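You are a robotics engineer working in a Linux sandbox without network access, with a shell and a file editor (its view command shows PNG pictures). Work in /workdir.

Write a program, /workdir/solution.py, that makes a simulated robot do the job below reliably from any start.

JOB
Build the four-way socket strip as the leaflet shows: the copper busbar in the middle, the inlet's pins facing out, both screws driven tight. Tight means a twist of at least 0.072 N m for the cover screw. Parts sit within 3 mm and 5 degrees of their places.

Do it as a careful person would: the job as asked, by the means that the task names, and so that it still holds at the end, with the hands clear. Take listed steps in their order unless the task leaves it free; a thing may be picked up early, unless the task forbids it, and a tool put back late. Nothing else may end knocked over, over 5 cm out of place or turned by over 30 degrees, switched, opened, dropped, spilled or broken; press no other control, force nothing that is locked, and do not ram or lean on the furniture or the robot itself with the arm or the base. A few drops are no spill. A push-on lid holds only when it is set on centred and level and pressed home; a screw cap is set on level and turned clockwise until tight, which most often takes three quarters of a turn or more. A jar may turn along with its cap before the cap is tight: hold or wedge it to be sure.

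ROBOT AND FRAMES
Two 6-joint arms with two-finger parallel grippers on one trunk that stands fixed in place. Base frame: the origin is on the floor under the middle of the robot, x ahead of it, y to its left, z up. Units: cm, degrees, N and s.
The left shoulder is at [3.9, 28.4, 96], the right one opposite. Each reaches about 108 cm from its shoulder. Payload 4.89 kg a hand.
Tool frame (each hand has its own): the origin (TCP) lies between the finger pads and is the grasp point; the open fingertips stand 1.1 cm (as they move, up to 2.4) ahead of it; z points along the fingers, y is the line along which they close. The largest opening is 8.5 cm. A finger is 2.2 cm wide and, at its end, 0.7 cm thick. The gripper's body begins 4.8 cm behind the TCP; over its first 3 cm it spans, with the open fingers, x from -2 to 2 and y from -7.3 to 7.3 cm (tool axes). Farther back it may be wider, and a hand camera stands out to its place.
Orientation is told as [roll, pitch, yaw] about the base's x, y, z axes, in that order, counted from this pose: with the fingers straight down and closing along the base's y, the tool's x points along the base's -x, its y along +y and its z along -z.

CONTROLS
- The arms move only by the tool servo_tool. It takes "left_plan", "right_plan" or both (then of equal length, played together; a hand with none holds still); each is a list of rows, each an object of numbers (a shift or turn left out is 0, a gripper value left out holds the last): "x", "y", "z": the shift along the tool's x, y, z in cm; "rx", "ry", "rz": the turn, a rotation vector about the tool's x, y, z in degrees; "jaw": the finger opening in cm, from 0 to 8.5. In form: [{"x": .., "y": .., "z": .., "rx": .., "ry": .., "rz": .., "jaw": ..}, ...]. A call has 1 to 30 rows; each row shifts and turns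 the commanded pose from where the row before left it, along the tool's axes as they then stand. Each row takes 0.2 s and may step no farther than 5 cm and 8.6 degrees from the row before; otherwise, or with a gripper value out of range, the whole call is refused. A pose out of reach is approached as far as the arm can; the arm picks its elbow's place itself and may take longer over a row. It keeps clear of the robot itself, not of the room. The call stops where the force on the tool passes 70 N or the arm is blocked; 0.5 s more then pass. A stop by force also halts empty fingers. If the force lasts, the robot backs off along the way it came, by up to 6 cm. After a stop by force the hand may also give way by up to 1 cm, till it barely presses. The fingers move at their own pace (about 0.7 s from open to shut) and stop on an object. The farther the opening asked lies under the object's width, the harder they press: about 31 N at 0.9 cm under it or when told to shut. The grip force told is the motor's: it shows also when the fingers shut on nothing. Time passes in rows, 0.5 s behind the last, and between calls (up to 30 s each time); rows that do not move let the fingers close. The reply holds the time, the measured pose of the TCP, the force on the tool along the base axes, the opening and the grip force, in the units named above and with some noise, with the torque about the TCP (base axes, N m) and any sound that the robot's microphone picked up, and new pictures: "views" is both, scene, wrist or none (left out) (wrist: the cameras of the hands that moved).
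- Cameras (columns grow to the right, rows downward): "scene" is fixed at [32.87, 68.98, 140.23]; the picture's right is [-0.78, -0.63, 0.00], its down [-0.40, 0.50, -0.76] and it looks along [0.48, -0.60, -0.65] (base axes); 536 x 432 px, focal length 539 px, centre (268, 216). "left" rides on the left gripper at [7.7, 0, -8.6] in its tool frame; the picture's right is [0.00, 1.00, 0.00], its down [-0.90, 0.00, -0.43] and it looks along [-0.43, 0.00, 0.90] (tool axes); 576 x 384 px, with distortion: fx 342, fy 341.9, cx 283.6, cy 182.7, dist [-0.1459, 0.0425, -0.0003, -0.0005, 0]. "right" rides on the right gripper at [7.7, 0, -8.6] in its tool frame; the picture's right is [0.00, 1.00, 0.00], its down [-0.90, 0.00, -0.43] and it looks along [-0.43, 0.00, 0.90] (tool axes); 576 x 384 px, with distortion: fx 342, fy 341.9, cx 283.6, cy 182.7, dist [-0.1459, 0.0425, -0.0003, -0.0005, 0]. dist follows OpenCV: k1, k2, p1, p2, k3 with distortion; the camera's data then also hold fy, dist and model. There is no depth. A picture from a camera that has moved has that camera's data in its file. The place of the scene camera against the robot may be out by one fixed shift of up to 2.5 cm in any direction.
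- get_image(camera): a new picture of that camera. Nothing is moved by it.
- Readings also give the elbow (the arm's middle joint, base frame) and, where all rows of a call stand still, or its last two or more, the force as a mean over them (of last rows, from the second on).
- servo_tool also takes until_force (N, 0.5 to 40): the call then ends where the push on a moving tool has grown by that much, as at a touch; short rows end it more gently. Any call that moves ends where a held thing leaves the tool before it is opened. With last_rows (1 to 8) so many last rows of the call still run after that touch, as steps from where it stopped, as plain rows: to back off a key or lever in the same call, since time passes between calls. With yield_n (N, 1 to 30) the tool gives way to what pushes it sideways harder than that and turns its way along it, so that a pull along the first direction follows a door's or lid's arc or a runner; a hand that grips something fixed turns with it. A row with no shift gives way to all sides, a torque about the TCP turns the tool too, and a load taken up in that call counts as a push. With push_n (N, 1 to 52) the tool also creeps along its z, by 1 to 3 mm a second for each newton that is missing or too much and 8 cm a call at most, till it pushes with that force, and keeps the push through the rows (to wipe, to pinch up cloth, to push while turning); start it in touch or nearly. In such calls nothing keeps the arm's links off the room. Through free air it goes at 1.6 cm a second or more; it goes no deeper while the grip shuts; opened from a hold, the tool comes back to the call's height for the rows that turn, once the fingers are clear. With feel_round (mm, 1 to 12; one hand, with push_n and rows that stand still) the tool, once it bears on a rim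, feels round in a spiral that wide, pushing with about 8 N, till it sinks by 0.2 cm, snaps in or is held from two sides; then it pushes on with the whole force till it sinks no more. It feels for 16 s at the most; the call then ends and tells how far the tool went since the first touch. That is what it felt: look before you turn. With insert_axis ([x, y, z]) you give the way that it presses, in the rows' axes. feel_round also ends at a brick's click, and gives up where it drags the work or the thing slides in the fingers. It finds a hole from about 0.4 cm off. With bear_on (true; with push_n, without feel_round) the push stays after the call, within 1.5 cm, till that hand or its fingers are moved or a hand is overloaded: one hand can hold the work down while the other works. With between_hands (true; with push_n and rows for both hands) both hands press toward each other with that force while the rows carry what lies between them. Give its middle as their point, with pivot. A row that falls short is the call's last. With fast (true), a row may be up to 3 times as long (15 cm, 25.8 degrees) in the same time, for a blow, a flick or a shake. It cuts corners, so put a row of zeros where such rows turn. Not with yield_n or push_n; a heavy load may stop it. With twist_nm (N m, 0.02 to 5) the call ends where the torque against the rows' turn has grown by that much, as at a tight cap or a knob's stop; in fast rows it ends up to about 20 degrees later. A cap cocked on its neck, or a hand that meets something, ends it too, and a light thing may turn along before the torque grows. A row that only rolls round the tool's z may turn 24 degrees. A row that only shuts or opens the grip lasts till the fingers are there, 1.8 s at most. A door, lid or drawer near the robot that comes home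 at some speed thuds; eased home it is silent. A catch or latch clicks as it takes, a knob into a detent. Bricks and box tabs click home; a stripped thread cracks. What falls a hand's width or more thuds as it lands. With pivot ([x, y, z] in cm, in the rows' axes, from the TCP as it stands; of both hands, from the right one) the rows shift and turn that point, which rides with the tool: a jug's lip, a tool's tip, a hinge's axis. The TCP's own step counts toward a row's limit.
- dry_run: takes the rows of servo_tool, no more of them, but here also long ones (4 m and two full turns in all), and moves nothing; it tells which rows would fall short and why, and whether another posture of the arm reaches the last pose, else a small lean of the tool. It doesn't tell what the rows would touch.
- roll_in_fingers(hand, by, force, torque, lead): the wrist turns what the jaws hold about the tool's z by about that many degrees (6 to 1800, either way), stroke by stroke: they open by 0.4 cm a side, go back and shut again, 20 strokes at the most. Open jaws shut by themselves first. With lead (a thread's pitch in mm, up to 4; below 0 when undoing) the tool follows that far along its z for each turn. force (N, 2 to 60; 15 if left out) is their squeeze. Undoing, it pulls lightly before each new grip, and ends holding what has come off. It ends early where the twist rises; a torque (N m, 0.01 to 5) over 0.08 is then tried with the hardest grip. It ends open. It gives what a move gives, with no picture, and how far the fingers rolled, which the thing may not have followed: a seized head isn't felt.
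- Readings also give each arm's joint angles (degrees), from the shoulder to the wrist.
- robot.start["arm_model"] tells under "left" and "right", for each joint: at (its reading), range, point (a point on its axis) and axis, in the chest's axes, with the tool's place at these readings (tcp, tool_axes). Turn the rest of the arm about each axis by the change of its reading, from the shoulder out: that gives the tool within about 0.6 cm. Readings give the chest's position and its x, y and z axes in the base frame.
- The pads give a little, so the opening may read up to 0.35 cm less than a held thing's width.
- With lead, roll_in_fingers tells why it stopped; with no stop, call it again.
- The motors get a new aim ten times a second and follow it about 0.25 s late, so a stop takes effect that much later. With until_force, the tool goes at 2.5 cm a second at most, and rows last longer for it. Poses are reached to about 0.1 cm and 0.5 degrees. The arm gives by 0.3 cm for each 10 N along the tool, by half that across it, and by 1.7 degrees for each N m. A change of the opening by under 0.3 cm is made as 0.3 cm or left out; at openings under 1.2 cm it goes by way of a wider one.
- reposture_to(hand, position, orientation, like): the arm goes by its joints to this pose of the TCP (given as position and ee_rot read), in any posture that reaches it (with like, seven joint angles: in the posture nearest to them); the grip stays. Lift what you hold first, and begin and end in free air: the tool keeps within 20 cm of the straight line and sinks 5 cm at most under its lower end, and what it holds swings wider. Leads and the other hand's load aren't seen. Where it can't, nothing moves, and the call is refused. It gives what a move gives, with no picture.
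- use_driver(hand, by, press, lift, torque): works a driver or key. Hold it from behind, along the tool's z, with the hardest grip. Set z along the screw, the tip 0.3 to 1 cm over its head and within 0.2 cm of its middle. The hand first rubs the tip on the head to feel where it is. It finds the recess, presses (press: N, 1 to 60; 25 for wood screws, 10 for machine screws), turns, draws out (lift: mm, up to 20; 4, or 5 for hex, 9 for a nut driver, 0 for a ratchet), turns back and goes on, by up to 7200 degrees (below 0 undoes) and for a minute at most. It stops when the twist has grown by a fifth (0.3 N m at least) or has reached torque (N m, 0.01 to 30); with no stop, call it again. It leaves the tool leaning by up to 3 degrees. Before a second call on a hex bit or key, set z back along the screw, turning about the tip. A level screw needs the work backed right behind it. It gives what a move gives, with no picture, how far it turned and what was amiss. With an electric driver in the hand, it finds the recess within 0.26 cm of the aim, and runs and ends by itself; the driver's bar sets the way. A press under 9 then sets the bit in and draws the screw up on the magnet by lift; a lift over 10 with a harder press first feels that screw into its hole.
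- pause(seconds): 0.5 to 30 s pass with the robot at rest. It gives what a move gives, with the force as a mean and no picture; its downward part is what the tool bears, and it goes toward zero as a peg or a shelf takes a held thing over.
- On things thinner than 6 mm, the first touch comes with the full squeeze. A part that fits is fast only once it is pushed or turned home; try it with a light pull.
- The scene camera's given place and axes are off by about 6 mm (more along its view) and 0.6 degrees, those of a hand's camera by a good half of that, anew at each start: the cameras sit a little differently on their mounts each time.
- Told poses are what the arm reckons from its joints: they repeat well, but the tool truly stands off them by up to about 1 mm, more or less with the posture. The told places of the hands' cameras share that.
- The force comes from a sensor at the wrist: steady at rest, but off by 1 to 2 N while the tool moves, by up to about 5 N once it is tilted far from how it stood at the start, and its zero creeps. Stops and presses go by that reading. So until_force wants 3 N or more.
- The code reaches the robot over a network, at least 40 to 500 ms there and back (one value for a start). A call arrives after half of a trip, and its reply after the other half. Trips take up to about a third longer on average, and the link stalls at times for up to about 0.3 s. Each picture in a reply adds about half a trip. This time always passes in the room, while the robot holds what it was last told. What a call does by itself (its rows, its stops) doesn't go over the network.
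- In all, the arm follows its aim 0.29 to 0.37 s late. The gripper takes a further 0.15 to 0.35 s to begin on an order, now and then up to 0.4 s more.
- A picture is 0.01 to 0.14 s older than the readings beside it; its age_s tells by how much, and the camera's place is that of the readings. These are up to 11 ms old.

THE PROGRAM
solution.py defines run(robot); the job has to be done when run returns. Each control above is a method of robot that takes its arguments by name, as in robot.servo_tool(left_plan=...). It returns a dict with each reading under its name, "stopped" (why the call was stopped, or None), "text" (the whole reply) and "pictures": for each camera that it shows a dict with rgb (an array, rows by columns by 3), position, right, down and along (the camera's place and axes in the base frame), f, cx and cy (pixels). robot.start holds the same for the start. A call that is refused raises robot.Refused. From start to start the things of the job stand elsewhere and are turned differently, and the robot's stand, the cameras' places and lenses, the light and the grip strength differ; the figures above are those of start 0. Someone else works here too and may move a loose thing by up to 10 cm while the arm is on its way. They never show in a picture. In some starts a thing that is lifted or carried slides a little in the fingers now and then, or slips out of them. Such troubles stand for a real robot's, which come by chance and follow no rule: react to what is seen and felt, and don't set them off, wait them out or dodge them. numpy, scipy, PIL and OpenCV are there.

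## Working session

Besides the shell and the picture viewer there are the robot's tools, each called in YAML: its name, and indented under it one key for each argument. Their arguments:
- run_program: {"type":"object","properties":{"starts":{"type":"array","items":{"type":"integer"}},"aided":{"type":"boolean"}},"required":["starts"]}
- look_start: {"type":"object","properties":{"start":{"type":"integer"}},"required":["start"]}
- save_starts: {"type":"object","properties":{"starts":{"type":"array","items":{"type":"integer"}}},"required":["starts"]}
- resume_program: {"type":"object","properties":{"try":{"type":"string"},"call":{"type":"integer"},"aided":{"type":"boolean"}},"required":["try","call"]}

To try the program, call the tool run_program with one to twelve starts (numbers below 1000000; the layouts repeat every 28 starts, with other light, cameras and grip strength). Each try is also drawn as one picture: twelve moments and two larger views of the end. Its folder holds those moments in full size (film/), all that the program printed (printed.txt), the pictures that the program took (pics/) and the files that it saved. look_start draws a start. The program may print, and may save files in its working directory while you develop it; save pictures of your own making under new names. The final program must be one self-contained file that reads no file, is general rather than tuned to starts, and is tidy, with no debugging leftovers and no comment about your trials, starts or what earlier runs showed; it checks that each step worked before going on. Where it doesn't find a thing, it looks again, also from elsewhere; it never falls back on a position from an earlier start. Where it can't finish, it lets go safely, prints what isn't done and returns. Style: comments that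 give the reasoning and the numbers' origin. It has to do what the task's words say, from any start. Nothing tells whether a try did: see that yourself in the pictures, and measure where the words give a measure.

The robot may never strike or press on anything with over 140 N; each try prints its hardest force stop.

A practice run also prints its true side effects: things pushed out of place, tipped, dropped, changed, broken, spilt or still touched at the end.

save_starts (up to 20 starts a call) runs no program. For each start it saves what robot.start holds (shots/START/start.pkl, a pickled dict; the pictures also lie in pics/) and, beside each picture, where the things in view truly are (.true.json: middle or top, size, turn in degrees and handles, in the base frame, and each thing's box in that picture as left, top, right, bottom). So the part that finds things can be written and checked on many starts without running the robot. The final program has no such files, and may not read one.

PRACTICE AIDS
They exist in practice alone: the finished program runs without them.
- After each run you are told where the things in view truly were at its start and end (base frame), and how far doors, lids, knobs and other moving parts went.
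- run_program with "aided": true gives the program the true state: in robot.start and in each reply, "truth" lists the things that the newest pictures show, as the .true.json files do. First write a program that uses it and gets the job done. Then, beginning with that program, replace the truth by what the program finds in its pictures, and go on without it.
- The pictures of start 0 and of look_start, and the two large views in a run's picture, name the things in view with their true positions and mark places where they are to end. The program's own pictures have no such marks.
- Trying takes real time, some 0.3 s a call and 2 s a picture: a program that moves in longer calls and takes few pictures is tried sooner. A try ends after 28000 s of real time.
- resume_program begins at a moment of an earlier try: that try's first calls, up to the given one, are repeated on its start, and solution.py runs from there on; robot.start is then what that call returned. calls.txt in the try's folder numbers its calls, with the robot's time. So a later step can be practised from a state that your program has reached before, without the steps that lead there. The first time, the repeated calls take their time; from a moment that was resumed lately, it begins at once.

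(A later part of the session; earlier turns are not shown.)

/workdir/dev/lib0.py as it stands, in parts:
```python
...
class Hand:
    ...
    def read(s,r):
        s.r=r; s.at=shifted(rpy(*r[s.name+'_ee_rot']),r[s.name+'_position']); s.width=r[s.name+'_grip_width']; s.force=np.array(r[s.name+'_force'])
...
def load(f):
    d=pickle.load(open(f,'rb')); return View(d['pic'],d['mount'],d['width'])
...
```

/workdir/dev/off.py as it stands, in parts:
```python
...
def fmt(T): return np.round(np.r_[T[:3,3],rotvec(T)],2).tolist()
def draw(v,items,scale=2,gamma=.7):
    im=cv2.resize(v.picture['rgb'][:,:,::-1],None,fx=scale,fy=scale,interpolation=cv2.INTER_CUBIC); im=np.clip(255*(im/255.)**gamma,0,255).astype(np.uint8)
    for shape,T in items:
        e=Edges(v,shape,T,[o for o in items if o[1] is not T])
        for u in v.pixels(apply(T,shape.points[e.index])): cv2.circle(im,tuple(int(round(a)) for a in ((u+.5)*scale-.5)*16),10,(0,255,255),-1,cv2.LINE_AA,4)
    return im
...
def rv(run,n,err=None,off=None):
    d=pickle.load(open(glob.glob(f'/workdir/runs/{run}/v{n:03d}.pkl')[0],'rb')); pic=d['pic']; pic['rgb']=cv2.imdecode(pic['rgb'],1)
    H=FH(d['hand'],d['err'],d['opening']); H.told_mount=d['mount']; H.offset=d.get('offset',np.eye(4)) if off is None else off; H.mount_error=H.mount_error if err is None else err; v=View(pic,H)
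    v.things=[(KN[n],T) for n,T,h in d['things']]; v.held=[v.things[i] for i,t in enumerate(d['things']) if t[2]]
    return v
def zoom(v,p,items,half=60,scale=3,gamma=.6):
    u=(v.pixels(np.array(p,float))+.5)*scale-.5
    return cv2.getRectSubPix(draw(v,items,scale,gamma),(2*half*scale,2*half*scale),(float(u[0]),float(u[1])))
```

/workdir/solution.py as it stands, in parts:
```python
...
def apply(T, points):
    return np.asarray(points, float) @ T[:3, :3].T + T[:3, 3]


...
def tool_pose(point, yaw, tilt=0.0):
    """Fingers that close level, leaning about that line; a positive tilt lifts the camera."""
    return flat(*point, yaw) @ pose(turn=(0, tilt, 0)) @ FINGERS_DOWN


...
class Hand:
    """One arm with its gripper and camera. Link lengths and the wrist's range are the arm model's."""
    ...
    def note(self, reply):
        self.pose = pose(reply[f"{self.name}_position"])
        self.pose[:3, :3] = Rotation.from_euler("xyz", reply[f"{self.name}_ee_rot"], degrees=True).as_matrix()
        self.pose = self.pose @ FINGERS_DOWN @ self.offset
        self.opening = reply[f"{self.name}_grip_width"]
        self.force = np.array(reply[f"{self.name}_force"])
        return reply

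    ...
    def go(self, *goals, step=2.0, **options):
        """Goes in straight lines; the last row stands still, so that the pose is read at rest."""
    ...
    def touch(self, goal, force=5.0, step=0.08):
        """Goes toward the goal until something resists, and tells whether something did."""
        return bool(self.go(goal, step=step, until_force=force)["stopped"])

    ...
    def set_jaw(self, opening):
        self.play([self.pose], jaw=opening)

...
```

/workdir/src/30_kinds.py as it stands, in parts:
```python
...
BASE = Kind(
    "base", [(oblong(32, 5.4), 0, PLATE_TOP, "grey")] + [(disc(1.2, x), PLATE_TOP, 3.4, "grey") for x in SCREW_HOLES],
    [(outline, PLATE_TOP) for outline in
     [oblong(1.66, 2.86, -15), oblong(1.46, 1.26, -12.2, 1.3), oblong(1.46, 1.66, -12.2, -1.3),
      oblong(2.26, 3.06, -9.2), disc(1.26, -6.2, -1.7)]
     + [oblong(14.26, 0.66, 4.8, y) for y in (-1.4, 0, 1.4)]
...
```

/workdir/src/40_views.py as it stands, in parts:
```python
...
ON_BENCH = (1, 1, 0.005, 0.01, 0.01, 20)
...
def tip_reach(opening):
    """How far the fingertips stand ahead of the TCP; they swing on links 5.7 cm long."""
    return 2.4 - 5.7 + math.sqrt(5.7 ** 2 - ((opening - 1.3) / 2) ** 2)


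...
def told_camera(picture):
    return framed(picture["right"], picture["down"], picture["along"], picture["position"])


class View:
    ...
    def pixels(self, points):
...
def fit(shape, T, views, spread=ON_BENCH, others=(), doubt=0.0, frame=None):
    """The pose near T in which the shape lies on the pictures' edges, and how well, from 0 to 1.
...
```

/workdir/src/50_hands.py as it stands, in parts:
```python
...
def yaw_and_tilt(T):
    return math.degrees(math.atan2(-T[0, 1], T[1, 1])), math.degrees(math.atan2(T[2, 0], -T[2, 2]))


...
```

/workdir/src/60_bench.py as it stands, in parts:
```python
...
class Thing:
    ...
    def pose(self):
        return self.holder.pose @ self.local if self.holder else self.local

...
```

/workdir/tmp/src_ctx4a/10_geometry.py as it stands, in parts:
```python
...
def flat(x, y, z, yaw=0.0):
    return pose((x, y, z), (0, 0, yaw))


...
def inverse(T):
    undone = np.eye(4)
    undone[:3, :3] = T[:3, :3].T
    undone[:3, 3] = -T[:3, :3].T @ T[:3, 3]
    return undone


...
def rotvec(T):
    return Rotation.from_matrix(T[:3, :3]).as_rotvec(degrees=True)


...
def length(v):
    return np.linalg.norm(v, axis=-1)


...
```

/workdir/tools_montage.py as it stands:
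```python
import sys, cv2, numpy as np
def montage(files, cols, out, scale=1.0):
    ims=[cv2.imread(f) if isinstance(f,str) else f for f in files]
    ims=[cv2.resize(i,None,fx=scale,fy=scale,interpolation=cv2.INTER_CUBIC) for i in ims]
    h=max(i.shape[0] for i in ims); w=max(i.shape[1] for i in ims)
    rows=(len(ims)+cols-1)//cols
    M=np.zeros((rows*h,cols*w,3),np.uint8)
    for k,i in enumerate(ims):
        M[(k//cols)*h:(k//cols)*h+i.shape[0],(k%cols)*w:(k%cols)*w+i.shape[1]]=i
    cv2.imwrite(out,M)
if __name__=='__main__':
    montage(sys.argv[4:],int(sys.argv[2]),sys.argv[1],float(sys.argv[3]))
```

View /workdir/tmp/a.png

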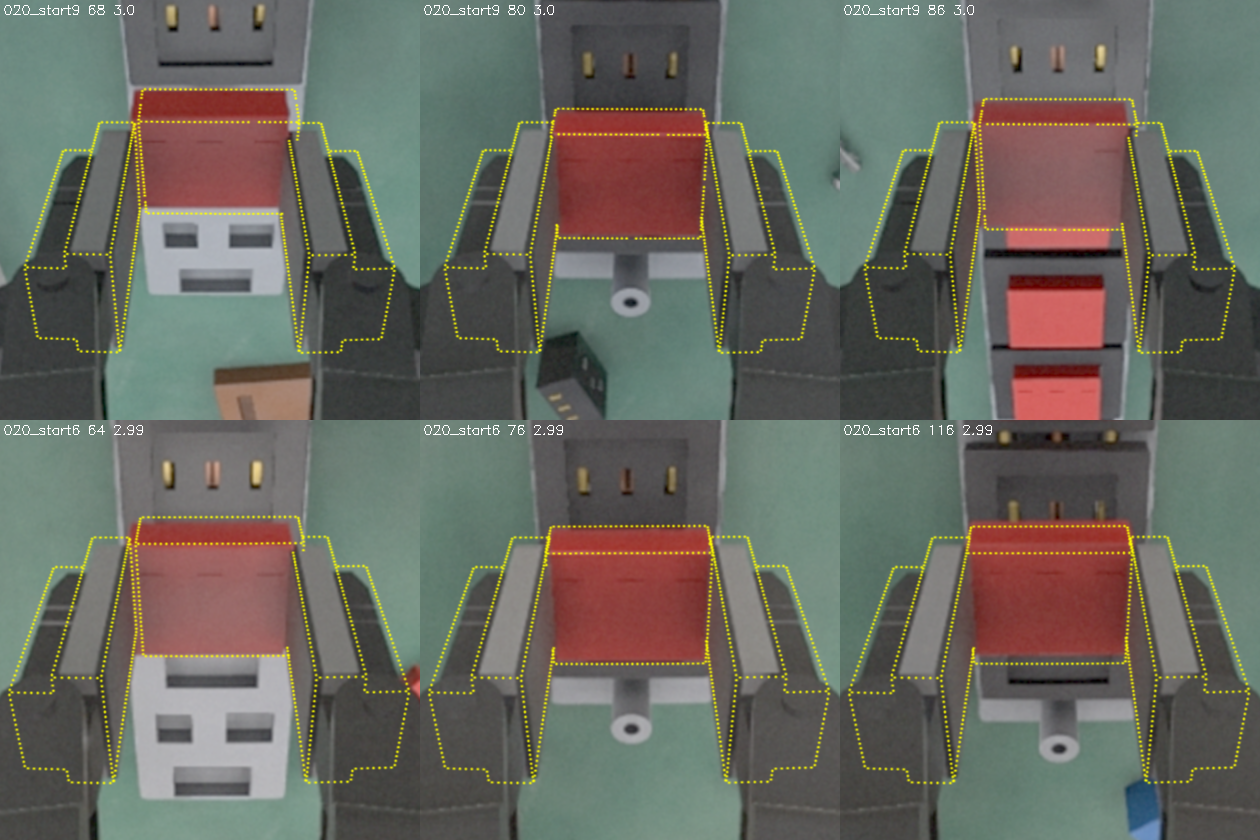

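```bash
cd /workdir && export OMP_NUM_THREADS=1 OPENBLAS_NUM_THREADS=1 && cat > tmp/d8.py <<'E'
exec(open('/workdir/dev/off.py').read())
for r,ns in [('020_start9',(68,69,74,75,80,81,86,87,92,93,98,99)),('020_start6',(40,41,46,47))]:
  for n in ns:
    v=rv(r,n); k,T=v.held[0]
    print(n,k.name,fmt(inverse(v.tool)@T),np.round(yaw_and_tilt(v.tool),1),np.round(v.tool[:3,3],2),v.picture.get('age_s'))
print(v.picture.keys(), fmt(v.hand.told_mount), fmt(v.hand.offset))
E
python3 tmp/d8.py; grep -n "c27[0-9] \|c26[0-9] " runs/020_start9/log.txt | cut -c1-170; sed -n 255,268p runs/020_start9/calls.txt | cut -c1-250
```

```text
68 shutter [0.43, 0.16, 2.82, 0.01, -169.83, 0.06] [ 87.1 -10.3] [74.9  -6.13 83.48] 0.097
69 shutter [0.42, 0.17, 2.86, -0.0, -169.84, 0.04] [ 87.1 -10.3] [74.86 -6.21 80.22] 0.099
74 shutter [-0.01, 0.16, 2.86, 179.98, -0.1, -0.23] [87.8 -0. ] [ 74.83 -10.54  83.47] 0.1
75 shutter [0.02, 0.16, 2.86, 179.99, 0.02, -0.23] [87.8 -0.2] [ 74.72 -10.54  80.2 ] 0.112
80 shutter [-0.16, -0.02, 2.8, -0.02, -179.99, 0.19] [-92.1   0.4] [ 74.41 -14.78  83.56] 0.109
81 shutter [-0.33, -0.01, 2.83, -0.01, -179.96, 0.25] [-92.1   0.1] [ 74.38 -14.46  80.15] 0.107
86 shutter [0.06, 0.15, 2.82, 0.02, -179.87, 0.09] [87.4 -0.2] [ 74.43 -19.3   83.54] 0.098
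87 shutter [0.06, 0.14, 2.82, -0.02, -179.88, 0.07] [88.5 -0.2] [ 74.42 -19.02  80.14] 0.09
92 surge block [-0.01, 0.15, 3.29, 179.96, 0.05, -0.21] [88.1  0.2] [76.48  4.29 82.18] 0.092
93 surge block [0.01, 0.14, 3.27, 179.97, 0.05, -0.29] [88.2 -0.3] [76.52  4.24 78.96] 0.107
98 cutout [0.01, -0.0, 3.31, 127.25, -127.27, -0.04] [-1.9 -0.3] [73.66  4.21 82.56] 0.092
99 cutout [-0.22, -0.01, 3.33, 127.3, -127.21, 0.02] [-2.  -0.3] [73.69  4.39 78.98] 0.114
40 insert [-0.05, -0.06, 3.11, 0.01, 179.95, -0.02] [88.6  0.2] [81.29  0.35 82.27] 0.047
41 insert [-0.05, -0.08, 3.09, -0.04, 179.94, 0.1] [88.6 -0.2] [81.27  0.26 78.8 ] 0.031
46 insert [0.05, -0.09, 3.16, -0.01, 179.95, -0.04] [88.5 -0.1] [80.98 -4.07 82.11] 0.025
47 insert [-0.01, -0.09, 3.15, 0.01, 179.95, -0.07] [88.5 -0. ] [81.12 -4.16 78.88] 0.029
dict_keys(['position', 'right', 'down', 'along', 'f', 'cx', 'cy', 'fy', 'dist', 'model', 'age_s', 'rgb']) [7.7, -0.08, -8.6, -19.98, -20.01, 88.37] [0.03, -0.08, 0.03, 0.0, 0.0, 0.0]
111:603s c260 p69 held shutter 0.44 [0.11 0.00 0.00 | 0.0 -0.0 -0.0] 0.44 [-0.10 -0.01 0.32 | 0.0 -1.7 -0.0]
112:603s c260 p69 confirm base 0.84 [0.01 0.03 0.00 | 0.0 0.0 0.2] 0.84 0.84
113:612s c265 p69 settled [0.06 -0.03 -0.04 | -0.0 -0.1 -0.1]
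114:615s c266 p69 touch gap 0.25 [-0.07 -0.01 -0.25 | -0.0 -0.1 -0.1] [-0.4, -0.6, 0.9]
115:626s c267 p69    >> the right tool went since the first touch: [-0.1, -0.18, -0.28]
116:626s c267 p69    >> stopped in row 3 (right hand): it sank and bears again, or is held from two sides; the commanded pose is now the measured one
117:627s c268 p69 felt -0.03 [0.16 0.09 0.01 | -0.9 -0.4 -1.1] [-0.3, 0.6, 1.2]
118:645s c276 p72 confirm base 0.76 [0.02 -0.01 0.00 | 0.0 0.0 0.4] 0.76 0.76
119:645s c276 p72 inspect shutter 0.87 [-0.04 -0.05 -0.04 | -0.3 -0.9 0.7] True 0.87 0.87
120:645s c276 p72 === step 9
121:645s c276 p72 plan shutter right tool[0.0, -0.0, 2.77] open 5.0 goal[74.6, -10.5, 79.2] yt[88.0, 0.0]
122:650s c278 p73 confirm shutter 0.84 [0.05 -0.00 -0.00 | 0.0 0.0 1.2] 0.84 0.84
255 596.8 s servo_tool
256 600.2 s servo_tool
257 600.2 s get_image
258 601.9 s servo_tool
259 603.2 s servo_tool
260 603.2 s get_image
261 605.1 s servo_tool
262 606.8 s servo_tool
263 608.4 s servo_tool
264 610.1 s servo_tool
265 611.8 s servo_tool
266 614.9 s servo_tool
267 625.8 s servo_tool
268 627.4 s servo_tool
```

```bash
cd /workdir && export OMP_NUM_THREADS=1 OPENBLAS_NUM_THREADS=1 && cat > tmp/d9.py <<'E'
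exec(open('/workdir/dev/off.py').read())
np.set_printoptions(precision=3)
M=[]
for s in range(28):
    for h in ('left','right'):
        row=[]
        for k in range(4):
            d=pickle.load(open(f'/workdir/survey/{s}/{h}_{k}.pkl','rb')); C=told_camera(d['pic']); T=pose(d['p']); T[:3,:3]=d['R']
            row.append(np.r_[(inverse(T)@C)[:3,3],rotvec(inverse(T)@C)])
        M+=row
        if s in(0,3,6,9): print(s,h,np.array(row)[:,:3].round(2).tolist(),np.array(row)[:,3:].std(0))
M=np.array(M); print(M.mean(0),M.std(0))
print(d['pic']['position'],d['pic']['right'],d['p'])
for s in (0,3,6,9):
    try: st=pickle.load(open(f'/workdir/shots/{s}/start.pkl','rb'))
    except: continue
    for h in ('left','right'):
        print(s,h,np.array(st['pictures'][h]['position'])-st[h+'_position'],st[h+'_position'],st[h+'_ee_rot'],st['arm_model'][h]['tcp'],st['chest position'] if 'chest position' in st else '')
E
python3 tmp/d9.py
```

```text
0 left [[7.72, -0.01, -8.56], [7.72, 0.06, -8.6], [7.77, 0.01, -8.56], [7.74, -0.08, -8.56]] [0.112 0.146 0.034]
0 right [[7.59, -0.04, -8.59], [7.56, -0.15, -8.62], [7.63, -0.1, -8.6], [7.56, -0.06, -8.55]] [0.088 0.092 0.012]
3 left [[7.64, 0.01, -8.61], [7.64, 0.05, -8.61], [7.65, 0.04, -8.62], [7.67, 0.02, -8.57]] [0.023 0.036 0.01 ]
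3 right [[7.84, 0.03, -8.6], [7.79, -0.0, -8.6], [7.8, 0.03, -8.62], [7.8, 0.02, -8.61]] [0.079 0.061 0.009]
6 left [[7.68, -0.05, -8.57], [7.68, -0.06, -8.59], [7.68, -0.07, -8.58], [7.68, -0.05, -8.58]] [0.046 0.059 0.02 ]
6 right [[7.6, 0.1, -8.58], [7.58, 0.07, -8.6], [7.6, 0.05, -8.52], [7.59, 0.1, -8.59]] [0.017 0.037 0.003]
9 left [[7.66, -0.05, -8.59], [7.7, -0.02, -8.59], [7.66, -0.06, -8.57], [7.68, -0.02, -8.59]] [0.021 0.033 0.016]
9 right [[7.47, 0.08, -8.3], [7.47, 0.08, -8.33], [7.45, 0.06, -8.33], [7.46, 0.08, -8.34]] [0.014 0.016 0.01 ]
[  7.681   0.005  -8.579 -20.021 -19.991  88.381] [0.076 0.077 0.055 0.096 0.096 0.07 ]
[ 72.41 -43.93 111.76] [ 0.001  1.    -0.001] [ 81.02 -44.06 104.03]
0 left [-7.76  0.    8.6 ] [51.84, 21.32, 107.73] [0.0, 0.0, 0.0] [51.83, 21.33, 11.75] [-0.01, -0.0, 96.0]
0 right [-7.58 -0.08  8.6 ] [52.93, -18.43, 103.86] [0.0, 0.0, 0.0] [52.93, -18.42, 7.86] [-0.01, -0.0, 96.0]
3 left [-7.65  0.06  8.59] [55.7, 6.02, 104.55] [0.0, 0.0, 0.0] [55.7, 6.04, 8.55] [0.0, -0.0, 96.0]
3 right [-7.81  0.04  8.59] [58.84, -53.64, 105.7] [0.0, 0.0, -0.1] [58.84, -53.63, 9.69] [0.0, -0.0, 96.0]
6 left [-7.7  -0.08  8.6 ] [62.9, 16.33, 108.36] [0.0, 0.0, 0.0] [62.89, 16.31, 12.36] [0.01, -0.01, 95.98]
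6 right [-7.57  0.08  8.58] [64.9, -26.6, 101.16] [0.0, 0.0, 0.0] [64.89, -26.6, 5.15] [0.01, -0.01, 95.98]
9 left [-7.71 -0.09  8.57] [53.06, 18.15, 105.17] [0.2, -0.2, 0.0] [53.06, 18.15, 9.17] [-0.01, 0.01, 96.0]
9 right [-7.47  0.05  8.34] [65.6, -46.7, 99.29] [0.0, 0.0, 0.0] [65.6, -46.7, 3.29] [-0.01, 0.01, 96.0]
```

```bash
cd /workdir
cat > dev/e7.py <<'E'


def run(robot):
    h = Hand(robot, "right")
    for yaw, tilt in ((0, 0), (90, 0), (160, 0), (0, 30), (-90, 0), (0, 0)):
        h.go(tool_pose((60, -45, 100), yaw, tilt), step=4)
        r = robot.get_image(camera="right"); h.note(r)
        d = told_camera(r["pictures"]["right"])[:3, 3] - apply(h.pose, h.told_mount[:3, 3])
        print(yaw, tilt, np.round(d, 2), np.round(rotvec(inverse(h.pose @ h.told_mount) @ told_camera(r["pictures"]["right"])), 2))
    at = lambda z: tool_pose((60, -52, z), 0, 0)
    h.go(at(79), jaw=0); h.set_jaw(0)
    h.touch(at(75.5), 5, 0.08); z0 = h.pose[2, 3]; print("z0", z0)
    for guard in (None, 5):
        for step in (0.1, 0.2, 0.3, 0.5, 1.0, 2.0):
            if guard and step > 0.6: continue
            h.go(at(z0 + 2))
            try:
                r = h.go(at(z0 - (1.0 if guard else 0.5)), step=step, **({"until_force": guard} if guard else {}))
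                print(guard, step, r["stopped"] and r["stopped"][30:130], round(h.pose[2, 3] - z0, 2), h.force)
            except Setback as e:
                print(guard, step, str(e)[30:100], round(h.pose[2, 3] - z0, 2), h.force)
    h.go(at(z0 + 8))
E
cat src/[1-5]*.py dev/e7.py > solution.py
```

```text
(no output)
```

run_program:
  starts: [0]

```text
start 0: the program crashed; ended at 3 s after 2 calls; force stops 0; side effects: none; picture: runs/021_start0/film.png
truly, at the start (base frame, cm): strip base middle [76.9, 6.6, 75.7], turned -95.0 degrees; brass busbar middle [64.5, 37.6, 75.2], turned -92.0 degrees; copper busbar middle [85.8, 28.8, 74.8], turned 176.0 degrees; brass busbar middle [68.1, 37.6, 75.2], turned -92.0 degrees; socket insert middle [80.8, 46.0, 75.1], turned 136.0 degrees; safety shutter middle [67.9, -41.9, 74.5], turned -32.0 degrees; socket insert middle [84.9, 36.0, 75.1], turned 180.0 degrees; safety shutter middle [62.6, 7.9, 74.5], turned -84.0 degrees; socket insert middle [68.8, 16.4, 75.1], turned 10.0 degrees; safety shutter middle [105.0, -25.4, 74.5], turned -93.0 degrees; socket insert middle [94.5, 35.2, 75.1], turned -29.0 degrees; safety shutter middle [76.5, -22.0, 74.5], turned -64.0 degrees; power inlet middle [69.5, -35.9, 75.2], turned -32.0 degrees; overload cutout middle [81.6, -24.0, 75.8], turned 178.0 degrees; surge block middle [62.7, -6.9, 75.1], turned 127.0 degrees; rocker unit middle [61.2, -27.6, 75.9], turned -62.0 degrees
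truly, at the end (base frame, cm): strip base middle [76.9, 6.6, 75.7], turned -95.0 degrees; brass busbar middle [64.5, 37.6, 75.2], turned -92.0 degrees; copper busbar middle [85.8, 28.8, 74.8], turned 176.0 degrees; brass busbar middle [68.1, 37.6, 75.2], turned -92.0 degrees; socket insert middle [80.8, 46.0, 75.1], turned 136.0 degrees; safety shutter middle [67.9, -41.9, 74.5], turned -32.0 degrees; socket insert middle [84.9, 36.0, 75.1], turned 180.0 degrees; safety shutter middle [62.6, 7.9, 74.5], turned -84.0 degrees; socket insert middle [68.8, 16.4, 75.1], turned 10.0 degrees; safety shutter middle [105.0, -25.4, 74.5], turned -93.0 degrees; socket insert middle [94.5, 35.2, 75.1], turned -29.0 degrees; safety shutter middle [76.5, -22.0, 74.5], turned -64.0 degrees; power inlet middle [69.5, -35.9, 75.2], turned -32.0 degrees; overload cutout middle [81.6, -24.0, 75.8], turned 178.0 degrees; surge block middle [62.7, -6.9, 75.1], turned 127.0 degrees; rocker unit middle [61.2, -27.6, 75.9], turned -62.0 degrees
Traceback (most recent call last):
  File "solution.py", line 816, in run
    r = robot.get_image(camera="right"); h.note(r)
                                         ~~~~~~^^^
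  File "solution.py", line 709, in note
    self.pose = pose(reply[f"{self.name}_position"])
                     ~~~~~^^^^^^^^^^^^^^^^^^^^^^^^^
KeyError: 'right_position'
```

```bash
cd /workdir && sed -i 's/r = robot.get_image(camera="right"); h.note(r)/r = h.note(robot.servo_tool(right_plan=[{"x": 0.0}], views="wrist")); print(list(r["pictures"]), end=" ")/' dev/e7.py && cat src/[1-5]*.py dev/e7.py > solution.py
```

```text
(no output)
```

run_program:
  starts: [0]

```text
start 0: the program ran to its end; ended at 94 s after 37 calls; force stops 0; side effects: none; picture: runs/022_start0/film.png
truly, at the start (base frame, cm): strip base middle [76.9, 6.6, 75.7], turned -95.0 degrees; brass busbar middle [64.5, 37.6, 75.2], turned -92.0 degrees; copper busbar middle [85.8, 28.8, 74.8], turned 176.0 degrees; brass busbar middle [68.1, 37.6, 75.2], turned -92.0 degrees; socket insert middle [80.8, 46.0, 75.1], turned 136.0 degrees; safety shutter middle [67.9, -41.9, 74.5], turned -32.0 degrees; socket insert middle [84.9, 36.0, 75.1], turned 180.0 degrees; safety shutter middle [62.6, 7.9, 74.5], turned -84.0 degrees; socket insert middle [68.8, 16.4, 75.1], turned 10.0 degrees; safety shutter middle [105.0, -25.4, 74.5], turned -93.0 degrees; socket insert middle [94.5, 35.2, 75.1], turned -29.0 degrees; safety shutter middle [76.5, -22.0, 74.5], turned -64.0 degrees; power inlet middle [69.5, -35.9, 75.2], turned -32.0 degrees; overload cutout middle [81.6, -24.0, 75.8], turned 178.0 degrees; surge block middle [62.7, -6.9, 75.1], turned 127.0 degrees; rocker unit middle [61.2, -27.6, 75.9], turned -62.0 degrees
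truly, at the end (base frame, cm): strip base middle [76.9, 6.6, 75.7], turned -95.0 degrees; brass busbar middle [64.5, 37.6, 75.2], turned -92.0 degrees; copper busbar middle [85.8, 28.8, 74.8], turned 176.0 degrees; brass busbar middle [68.1, 37.6, 75.2], turned -92.0 degrees; socket insert middle [80.8, 46.0, 75.1], turned 136.0 degrees; safety shutter middle [67.9, -41.9, 74.5], turned -32.0 degrees; socket insert middle [84.9, 36.0, 75.1], turned 180.0 degrees; safety shutter middle [62.6, 7.9, 74.5], turned -84.0 degrees; socket insert middle [68.8, 16.4, 75.1], turned 10.0 degrees; safety shutter middle [105.0, -25.4, 74.5], turned -93.0 degrees; socket insert middle [94.5, 35.2, 75.1], turned -29.0 degrees; safety shutter middle [76.5, -22.0, 74.5], turned -64.0 degrees; power inlet middle [69.5, -35.9, 75.2], turned -32.0 degrees; overload cutout middle [81.6, -24.0, 75.8], turned 178.0 degrees; surge block middle [62.7, -6.9, 75.1], turned 127.0 degrees; rocker unit middle [61.2, -27.6, 75.9], turned -62.0 degrees
['right'] 0 0 [ 0.02 -0.01  0.  ] [-0.02  0.02  0.  ]
['right'] 90 0 [ 0.04 -0.17 -0.03] [-0.11 -0.11 -0.02]
['right'] 160 0 [ 0.19 -0.19 -0.01] [-0.08 -0.15 -0.11]
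['right'] 0 30 [ 0.01 -0.02  0.03] [-0.08  0.   -0.04]
['right'] -90 0 [ 0.21  0.02 -0.02] [ 0.06 -0.17 -0.04]
['right'] 0 0 [-0.01 -0.02  0.01] [ 0.    0.02 -0.03]
z0 76.39
None 0.1 None -0.04 [-2.1  0.2 12.4]
None 0.2 None -0.03 [-2.5  0.4 15.2]
None 0.3 None -0.02 [-2.6  0.6 12.7]
None 0.5 None -0.02 [-1.9  0.4 10.8]
None 1.0 None -0.01 [-1.8  0.1 13. ]
None 2.0 None -0.01 [-2.   0.9 12.9]
5 0.1 : the force on the tool changed by as much as was asked; the commanded pose now lies on the row's li -0.01 [ 1.4 -0.7  1. ]
5 0.2 : the force on the tool changed by as much as was asked; the commanded pose now lies on the row's li -0.02 [ 0.1 -0.5  1.4]
5 0.3  the force on the tool changed by as much as was asked; the commanded pose now lies on the row's lin -0.01 [ 0.2 -0.3  1. ]
5 0.5  the force on the tool changed by as much as was asked; the commanded pose now lies on the row's lin 0.0 [ 1.  -0.5  1.1]
```

```bash
cd /workdir && export OMP_NUM_THREADS=1 OPENBLAS_NUM_THREADS=1 && cat > tmp/d8.py <<'E'
exec(open('/workdir/dev/off.py').read())
for r,ns in [('020_start6',(175,176,182,183)),('020_start3',(91,92,94,95))]:
  for n in ns:
    v=rv(r,n); B=[T for k,T in v.things if k is BASE][0]
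    print(r,n,fmt(inverse(B)@v.tool))
E
python3 tmp/d8.py
```

```text
020_start6 175 [-6.32, -1.5, 8.2, -126.8, -127.0, -0.4]
020_start6 176 [-6.37, -1.42, 5.64, -127.21, -127.12, -0.63]
020_start6 182 [-6.32, -1.48, 8.15, -127.54, -126.97, -0.23]
020_start6 183 [-6.44, -1.48, 4.77, 127.08, 127.36, -0.51]
020_start3 91 [6.85, -0.08, 8.31, 179.96, 0.59, 0.5]
020_start3 92 [6.88, -0.08, 4.9, -179.95, 0.33, -0.52]
020_start3 94 [6.9, -0.1, 8.27, 179.99, -0.38, 0.1]
020_start3 95 [7.04, 0.0, 6.56, 179.98, 0.14, -0.2]
```

```bash
cd /workdir && export OMP_NUM_THREADS=1 OPENBLAS_NUM_THREADS=1
cat > dev/held.py <<'E'
exec(open('/workdir/dev/off.py').read())
# usage: held.py run:n ...   (model fitted across the line of sight only)
ims=[]
for a in sys.argv[1:]:
    r,n=a.split(':'); v=rv(r,int(n))
    k,T=v.held[0]; L=inverse(v.tool)@T; L[1,3]=0; T=v.tool@L
    fr=v.tool@pose((0,0,tip_reach(v.hand.opening)-.5))
    for _ in range(2): T,q=fit(k,T,[v],(.2,.03,.01,.03,.05,.1),frame=fr)
    p=apply(T,k.middle) if k.radius<4 else apply(v.tool,[0,0,3])
    im=zoom(v,p,[(k,T)],half=64,scale=3,gamma=.55); cv2.putText(im,f'{a[4:]} q{q:.2f}',(3,14),0,.45,(255,255,255),1); ims.append(im)
while len(ims)%4: ims.append(ims[0]*0)
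cv2.imwrite('/workdir/tmp/a.png',np.vstack([np.hstack(ims[i:i+4]) for i in range(0,len(ims),4)]))
E
python3 dev/held.py 020_start9:104 020_start6:175 020_start9:98 020_start9:92 020_start9:116 020_start9:110 020_start9:74 020_start9:131
```

```text
(no output)
```

View /workdir/tmp/a.png

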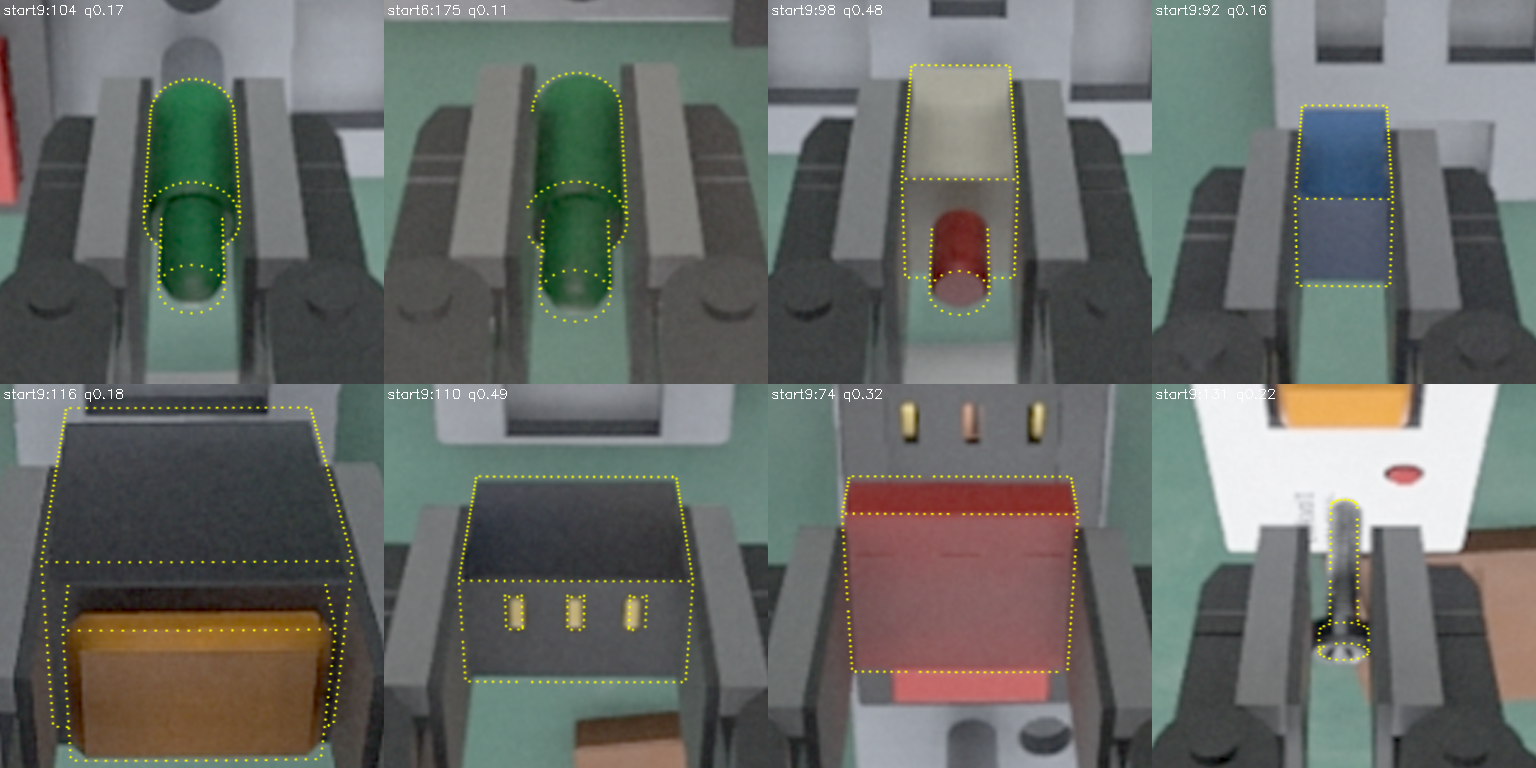

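```bash
cd /workdir && awk '/870s/{f=1} f' runs/020_start0/log.txt | cut -c1-170 | head -24; echo; awk '/=== step 17/{f=1} f' runs/020_start9/log.txt | cut -c1-170 | head -34
```

```text
870s c337 p87 confirm base 0.63 [0.07 -0.00 -0.00 | 0.0 0.0 0.0] 0.63 0.63
870s c337 p87 inspect shutter 0.90 [-0.15 0.05 0.04 | 0.1 6.1 -2.2] False 0.90 0.90
870s c337 p87 SETBACK the shutter does not sit as it should
887s c344 p90 looked for shutter 0.42 True ['shutter']
955s c368 p101 looked for shutter 0.30 ('0.36', '[74.18 -4.72 78.28 | -72.7 91.1 -54.1]') []
955s c368 p101 plan shutter None
955s c368 p101 move shutter right tool[-0.33, -1.79, -0.17] open 4.6 goal[67.3, -5.1, 77.3] yt[-0.0, -20.0]
990s c370 p102 confirm shutter 0.41 [-0.02 -0.09 0.27 | -0.4 -2.3 -0.8] 0.34 0.41
1000s c374 p102 gripped shutter 0.00 2.60 [-0.04 0.04 -0.06 | 0.3 -0.2 -0.1]
1003s c375 p102 SETBACK the shutter is not in the jaws as it should be
1023s c383 p105 looked for shutter 0.42 True ['shutter']
1090s c407 p116 looked for shutter 0.30 ('0.30', '[74.16 -4.72 78.22 | -79.7 85.8 -62.6]') []
1090s c407 p116 plan shutter None
1090s c407 p116 move shutter right tool[0.0, -1.65, -0.06] open 4.6 goal[67.5, -5.0, 77.2] yt[180.0, 18.0]
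1132s c410 p117 confirm shutter 0.29 [-0.11 -0.09 0.29 | -0.0 0.0 0.0] 0.21 0.29
1146s c416 p120 looked for shutter 0.42 True ['shutter']
1213s c440 p131 looked for shutter 0.30 ('0.30', '[74.13 -4.69 78.20 | -79.7 84.4 -63.3]') []
1213s c440 p131 plan shutter None
1213s c440 p131 move shutter right tool[0.02, -1.67, -0.03] open 4.6 goal[67.5, -5.0, 77.2] yt[0.0, -17.0]
1248s c442 p132 confirm shutter 0.56 [0.01 -0.07 0.24 | 0.0 -0.0 -0.0] 0.37 0.56
1258s c446 p132 gripped shutter 0.00 2.60 [-0.04 -0.01 0.03 | -0.2 -0.0 -0.2]
1260s c447 p132 SETBACK the shutter is not in the jaws as it should be
1281s c455 p135 looked for shutter 0.42 True ['shutter']
1348s c479 p146 looked for shutter 0.30 ('0.30', '[74.13 -4.68 78.18 | -80.6 84.3 -62.7]') []

1087s c480 p120 === step 17
1087s c480 p120 plan cover right tool[-0.0, 0.0, 2.72] open 7.9 goal[74.8, -8.0, 77.4] yt[-92.0, -0.0]
1099s c483 p121 confirm cover 0.99 [-0.07 0.11 -0.00 | -0.0 -0.0 0.6] 0.99 0.99
1107s c487 p121 gripped cover 5.88 5.90 [-0.07 0.03 0.00 | 0.3 -0.2 -0.3]
1111s c490 p122 held cover 0.83 [-0.16 -0.00 0.01 | 0.0 -0.0 -0.2] 0.90 [-0.18 -0.01 0.04 | 0.0 -0.3 -0.3]
1111s c490 p122 confirm base 0.89 [-0.14 0.01 -0.00 | 0.0 0.0 0.2] 0.89 0.38
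1123s c497 p122 settled [0.02 0.00 0.03 | -0.1 -0.2 -0.1]
1126s c498 p122 touch gap 0.54 [-0.02 0.04 -0.54 | 0.2 0.4 -0.1] [0.7, 0.0, 1.0]
1137s c499 p122    >> the right tool went since the first touch: [-0.49, -0.01, -0.42]
1137s c499 p122    >> stopped in row 3 (right hand): it sank and bears again, or is held from two sides; the commanded pose is now the measured one
1139s c500 p122 felt 0.08 [-0.02 -0.42 -0.08 | -0.0 -1.2 -0.0] [0.0, -0.1, 1.3]
1154s c508 p125 inspect cover 0.97 [0.00 0.00 0.08 | -0.4 0.6 0.0] True 0.11 0.97
1154s c508 p125 === step 18
1154s c508 p125 plan screw right tool[-1.84, -0.0, 3.52] open 2.7 goal[74.5, -3.3, 80.6] yt[88.0, -31.0]
1163s c511 p126 confirm screw 0.71 [0.17 0.01 2.35 | 177.9 0.0 -13.2] 0.64 0.64 0.71
1163s c511 p126 plan screw None
1163s c511 p126 move screw right tool[-2.26, -0.0, 2.26] open 2.7 goal[65.2, -14.5, 76.6] yt[-30.0, 15.0]
1167s c513 p127 confirm screw 0.45 [-0.01 0.20 -0.09 | 0.6 -0.0 -0.0] 0.42 0.45 0.43
1176s c517 p127 gripped screw 0.40 0.70 [0.03 -0.00 -0.05 | 0.1 0.1 -0.2]
1186s c521 p127 set down -0.05
1191s c523 p127 plan screw right tool[-1.84, 0.0, 3.52] open 2.7 goal[76.0, -2.6, 80.6] yt[142.0, -31.0]
1198s c525 p128 confirm screw 0.69 [0.17 0.04 2.26 | -177.3 0.0 13.1] 0.44 0.45 0.69
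1198s c525 p128 plan screw None
1198s c525 p128 move screw right tool[-2.05, 0.0, 2.3] open 2.7 goal[65.5, -15.9, 76.4] yt[-120.0, 0.0]
1207s c528 p129 confirm screw 0.63 [0.00 -0.03 0.01 | -1.4 0.0 0.1] 0.63 0.62 0.45
1215s c532 p129 gripped screw 0.88 0.70 [-0.01 -0.01 -0.03 | 0.0 0.0 0.0]
1227s c536 p129 set down -0.00
1231s c538 p129 plan screw right tool[-1.84, 0.0, 3.52] open 2.7 goal[74.5, -3.3, 80.6] yt[88.0, -31.0]
1234s c540 p130 confirm screw 0.74 [-0.02 -0.09 -0.23 | 0.3 -0.0 -0.0] 0.53 0.74 0.67
1243s c544 p130 gripped screw 0.88 0.70 [0.15 0.04 0.05 | -0.3 -0.1 0.3]
1254s c548 p131 held screw 0.26 [-0.08 0.01 -0.00 | -0.0 -0.0 0.0] 0.35 [-0.44 0.01 -0.20 | 0.0 17.6 0.0]
1254s c548 p131 confirm strip 0.57 [0.13 0.04 0.00 | 0.0 0.0 -0.2] 0.55 0.57
1257s c551 p132 held screw 0.17 [-0.10 0.00 -0.00 | -0.0 -0.0 0.0] 0.26 [0.66 0.02 -0.26 | -0.0 -10.7 0.0]
1257s c551 p132 confirm strip 0.56 [-0.00 -0.03 0.00 | -0.0 -0.0 0.7] 0.47 0.56
```

```bash
cd /workdir && export OMP_NUM_THREADS=1 OPENBLAS_NUM_THREADS=1 && cat > dev/see.py <<'E'
exec(open('/workdir/dev/off.py').read())
# usage: see.py half scale name run:n ...   (crop round the thing of that name nearest to the picture's middle; name '-' = whole picture; 'x,y,z' = point; prefix ! = no overlay)
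half,scale,name=int(sys.argv[1]),int(sys.argv[2]),sys.argv[3]; ims=[]; bare=name[0]=='!'; name=name.lstrip('!')
for a in sys.argv[4:]:
    r,n=a.split(':'); v=rv(r,int(n)); items=[] if bare else v.things
    if name=='-': im=draw(v,items,scale)
    else:
        p=eval(name) if ',' in name else min((apply(T,k.middle) for k,T in v.things if k.name.startswith(name)),key=lambda p:length(v.pixels(p)-(288,192)))
        im=zoom(v,p,items,half,scale,.6)
    cv2.putText(im,a[4:],(3,14),0,.45,(255,255,0),1); ims.append(im)
W=max(1,min(len(ims),1500//ims[0].shape[1]))
while len(ims)%W: ims.append(ims[0]*0)
cv2.imwrite('/workdir/tmp/a.png',np.vstack([np.hstack(ims[i:i+W]) for i in range(0,len(ims),W)]))
E
python3 dev/see.py 60 3 '!74.4,-1.3,78' 020_start9:132 020_start9:133 020_start9:134 020_start9:135 020_start9:136 020_start9:137 020_start9:138 020_start9:139
```

```text
(no output)
```

View /workdir/tmp/a.png

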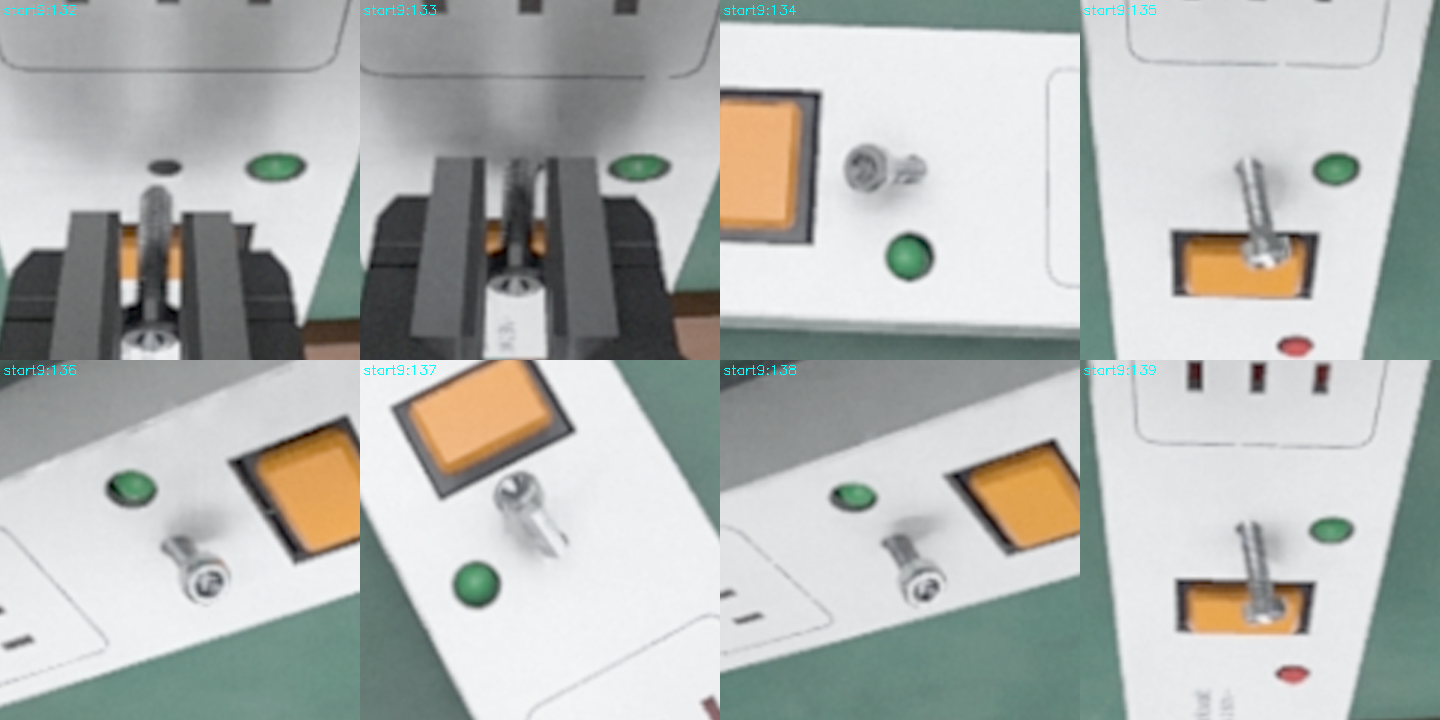

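```bash
cd /workdir && export OMP_NUM_THREADS=1 OPENBLAS_NUM_THREADS=1 && cp -r src tmp/src_ctx5a && cat > tmp/d10.py <<'E'
exec(open('/workdir/dev/off.py').read())
# rocker and screw close-ups
ims=[]
for r,n,name in [('020_start9',115,'rocker'),('020_start6',193,'rocker'),('020_start9',118,'rocker'),('020_start9',119,'rocker'),('020_start9',126,'screw'),('020_start9',128,'screw'),('020_start9',129,'screw'),('020_start9',130,'screw')]:
    v=rv(r,n); k,T=min(((k,T) for k,T in v.things if k.name==name),key=lambda o:length(v.pixels(o[1][:3,3])-(288,192)))
    T=inverse(np.eye(4))@T
    if n in(118,119): T=[T for k,T in v.things if k is BASE][0]@flat(-9.2,0,.4)
    T,q=fit(k,T,[v],ON_BENCH,doubt=.5)
    im=zoom(v,apply(T,k.middle),[(k,T)],half=46,scale=4,gamma=.55); cv2.putText(im,f'{n} q{q:.2f}',(3,14),0,.45,(255,255,255),1); ims.append(im)
cv2.imwrite('/workdir/tmp/a.png',np.vstack([np.hstack(ims[i:i+4]) for i in range(0,len(ims),4)]))
E
python3 tmp/d10.py; cat dev/meas3.py | head -40
```

```text
exec(open('/workdir/dev/meas2.py').read().split('if __name__==\'__main__\':\n    D=CAL')[0])
def pfit(build,place,views,Ds,x0,sig,reaches=(6,4,3,2,2,2),names=None):
    """build(x)->Shape with same sample count (spacing frozen by trick), place(x,k)->pose"""
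    x0=np.array(x0,float); x=x0.copy(); sig=np.array(sig,float)
    for reach in reaches:
        sh=build(x); Cs=lambda x:[inverse(v.told@D)@place(x,k) for k,(v,D) in enumerate(zip(views,Ds))]
        M=[v.match(sh,C,reach,D) for v,C,D in zip(views,Cs(x),Ds)]
        from scipy.spatial import cKDTree
        def res(y):
            s2=build(y); P=sh.points
            if len(s2.points)==len(P): P=s2.points
            else:
                _,j=cKDTree(np.c_[s2.points,s2.tangents,s2.face1]).query(np.c_[P,sh.tangents,sh.face1]); P=s2.points[j]
            return np.concatenate([((v.pixels(apply(C,P[i]))-t)*n).sum(1) for v,C,(i,t,n,w) in zip(views,Cs(y),M)])
        w0=np.concatenate([m[3] for m in M]); r=res(x); J=np.array([(res(x+e*1e-3)-r)/1e-3 for e in np.eye(len(x))]).T; J=np.clip(J,-200,200); dx=np.zeros(len(x))
        for it in range(6):
            w=w0/(1+((r+J@dx)/(reach*.25))**2); dx=np.linalg.solve(J.T@(J*w[:,None])+np.diag(1/sig**2),-J.T@(w*r)-(x-x0)/sig**2)
        x=x+dx
    print(np.round(x,3),'inl',((np.abs(r)<.7)*(w0>.3)).mean().round(2)); return x
def over(v,sh,T,D,half,k):
    im=draw(v,[(sh,T)],D,k); c=(np.array([sh.points.min(0),sh.points.max(0)]).mean(0)); u=v.pixels(apply(inverse(v.told@D)@T,c))*k
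    im=cv2.getRectSubPix(im,(2*half*k,2*half*k),(float(u[0]),float(u[1]))); return np.clip(255*(im/255.)**.7,0,255).astype(np.uint8)
def V(f,name='right'):
    d=pickle.load(open(f'/workdir/runs/{f}.pkl','rb'))
    st=pickle.load(open('/workdir/shots/0/start.pkl','rb')); mount=inverse(down(*st[name+'_position']))@camT(st['pictures'][name])
    return View(d['pic'],mount,d.get('width',8.5))
if __name__=='__main__':
    np.set_printoptions(suppress=True,linewidth=200); D=CAL['right']; out=[]
    vs=[V(f'014_start0/screw{k}') for k in range(3)]
    def screw(x): return Shape([(disc(x[0]),0,x[1],''),(disc(x[2]),x[1],x[1]+x[3],'')],spacing=.08)
    def lying(x,p): 
        t=math.degrees(math.atan((x[2]-x[0])/2/x[1])); return flat(p[0],p[1],74+x[0]/2+x[4],p[2])@pose(turn=(0,-90+t,0))
    place=lambda x,k: lying(x,x[5:8]) if k<3 else lying(x,x[8:11])
    x=pfit(screw,place,vs+vs,[D]*6,[.4,1.9,.78,.35,0,95.6,-11.5,-1,93.3,-1.45,129],[.1,.2,.1,.1,.05,.3,.3,10,.3,.3,10])
    out+=[over(v,screw(x),place(x,k),D,32,5) for k,v in enumerate(vs+vs)]
    vs=[V('010_start0/'+n) for n in ('drv_0','drv_1','drv_2')]+[V('014_start0/'+n) for n in ('dr0','dr1')]
    def drv(x): return Shape([(oblong(x[0],x[1]),0,x[2],''),(disc(x[3]),x[2],x[4],''),(disc(x[5]),x[4],x[6],''),(disc(x[7],corners=6)@pose(turn=(0,0,x[10]))[:2,:2].T,x[8],x[9],'')])
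    place=lambda x,k: flat(x[11],x[12],74,x[13])
    x=pfit(drv,place,vs,[D]*5,[6,6,5.5,.45,7.4,1.5,8.3,2.56,9.3,14.5,0,79.15,-38.8,-8],[.3]*10+[10,.3,.3,5],(10,8,6,4,3,2,2))
    out+=[over(v,drv(x),place(x,k),D,80,2) for k,v in enumerate(vs)]
```

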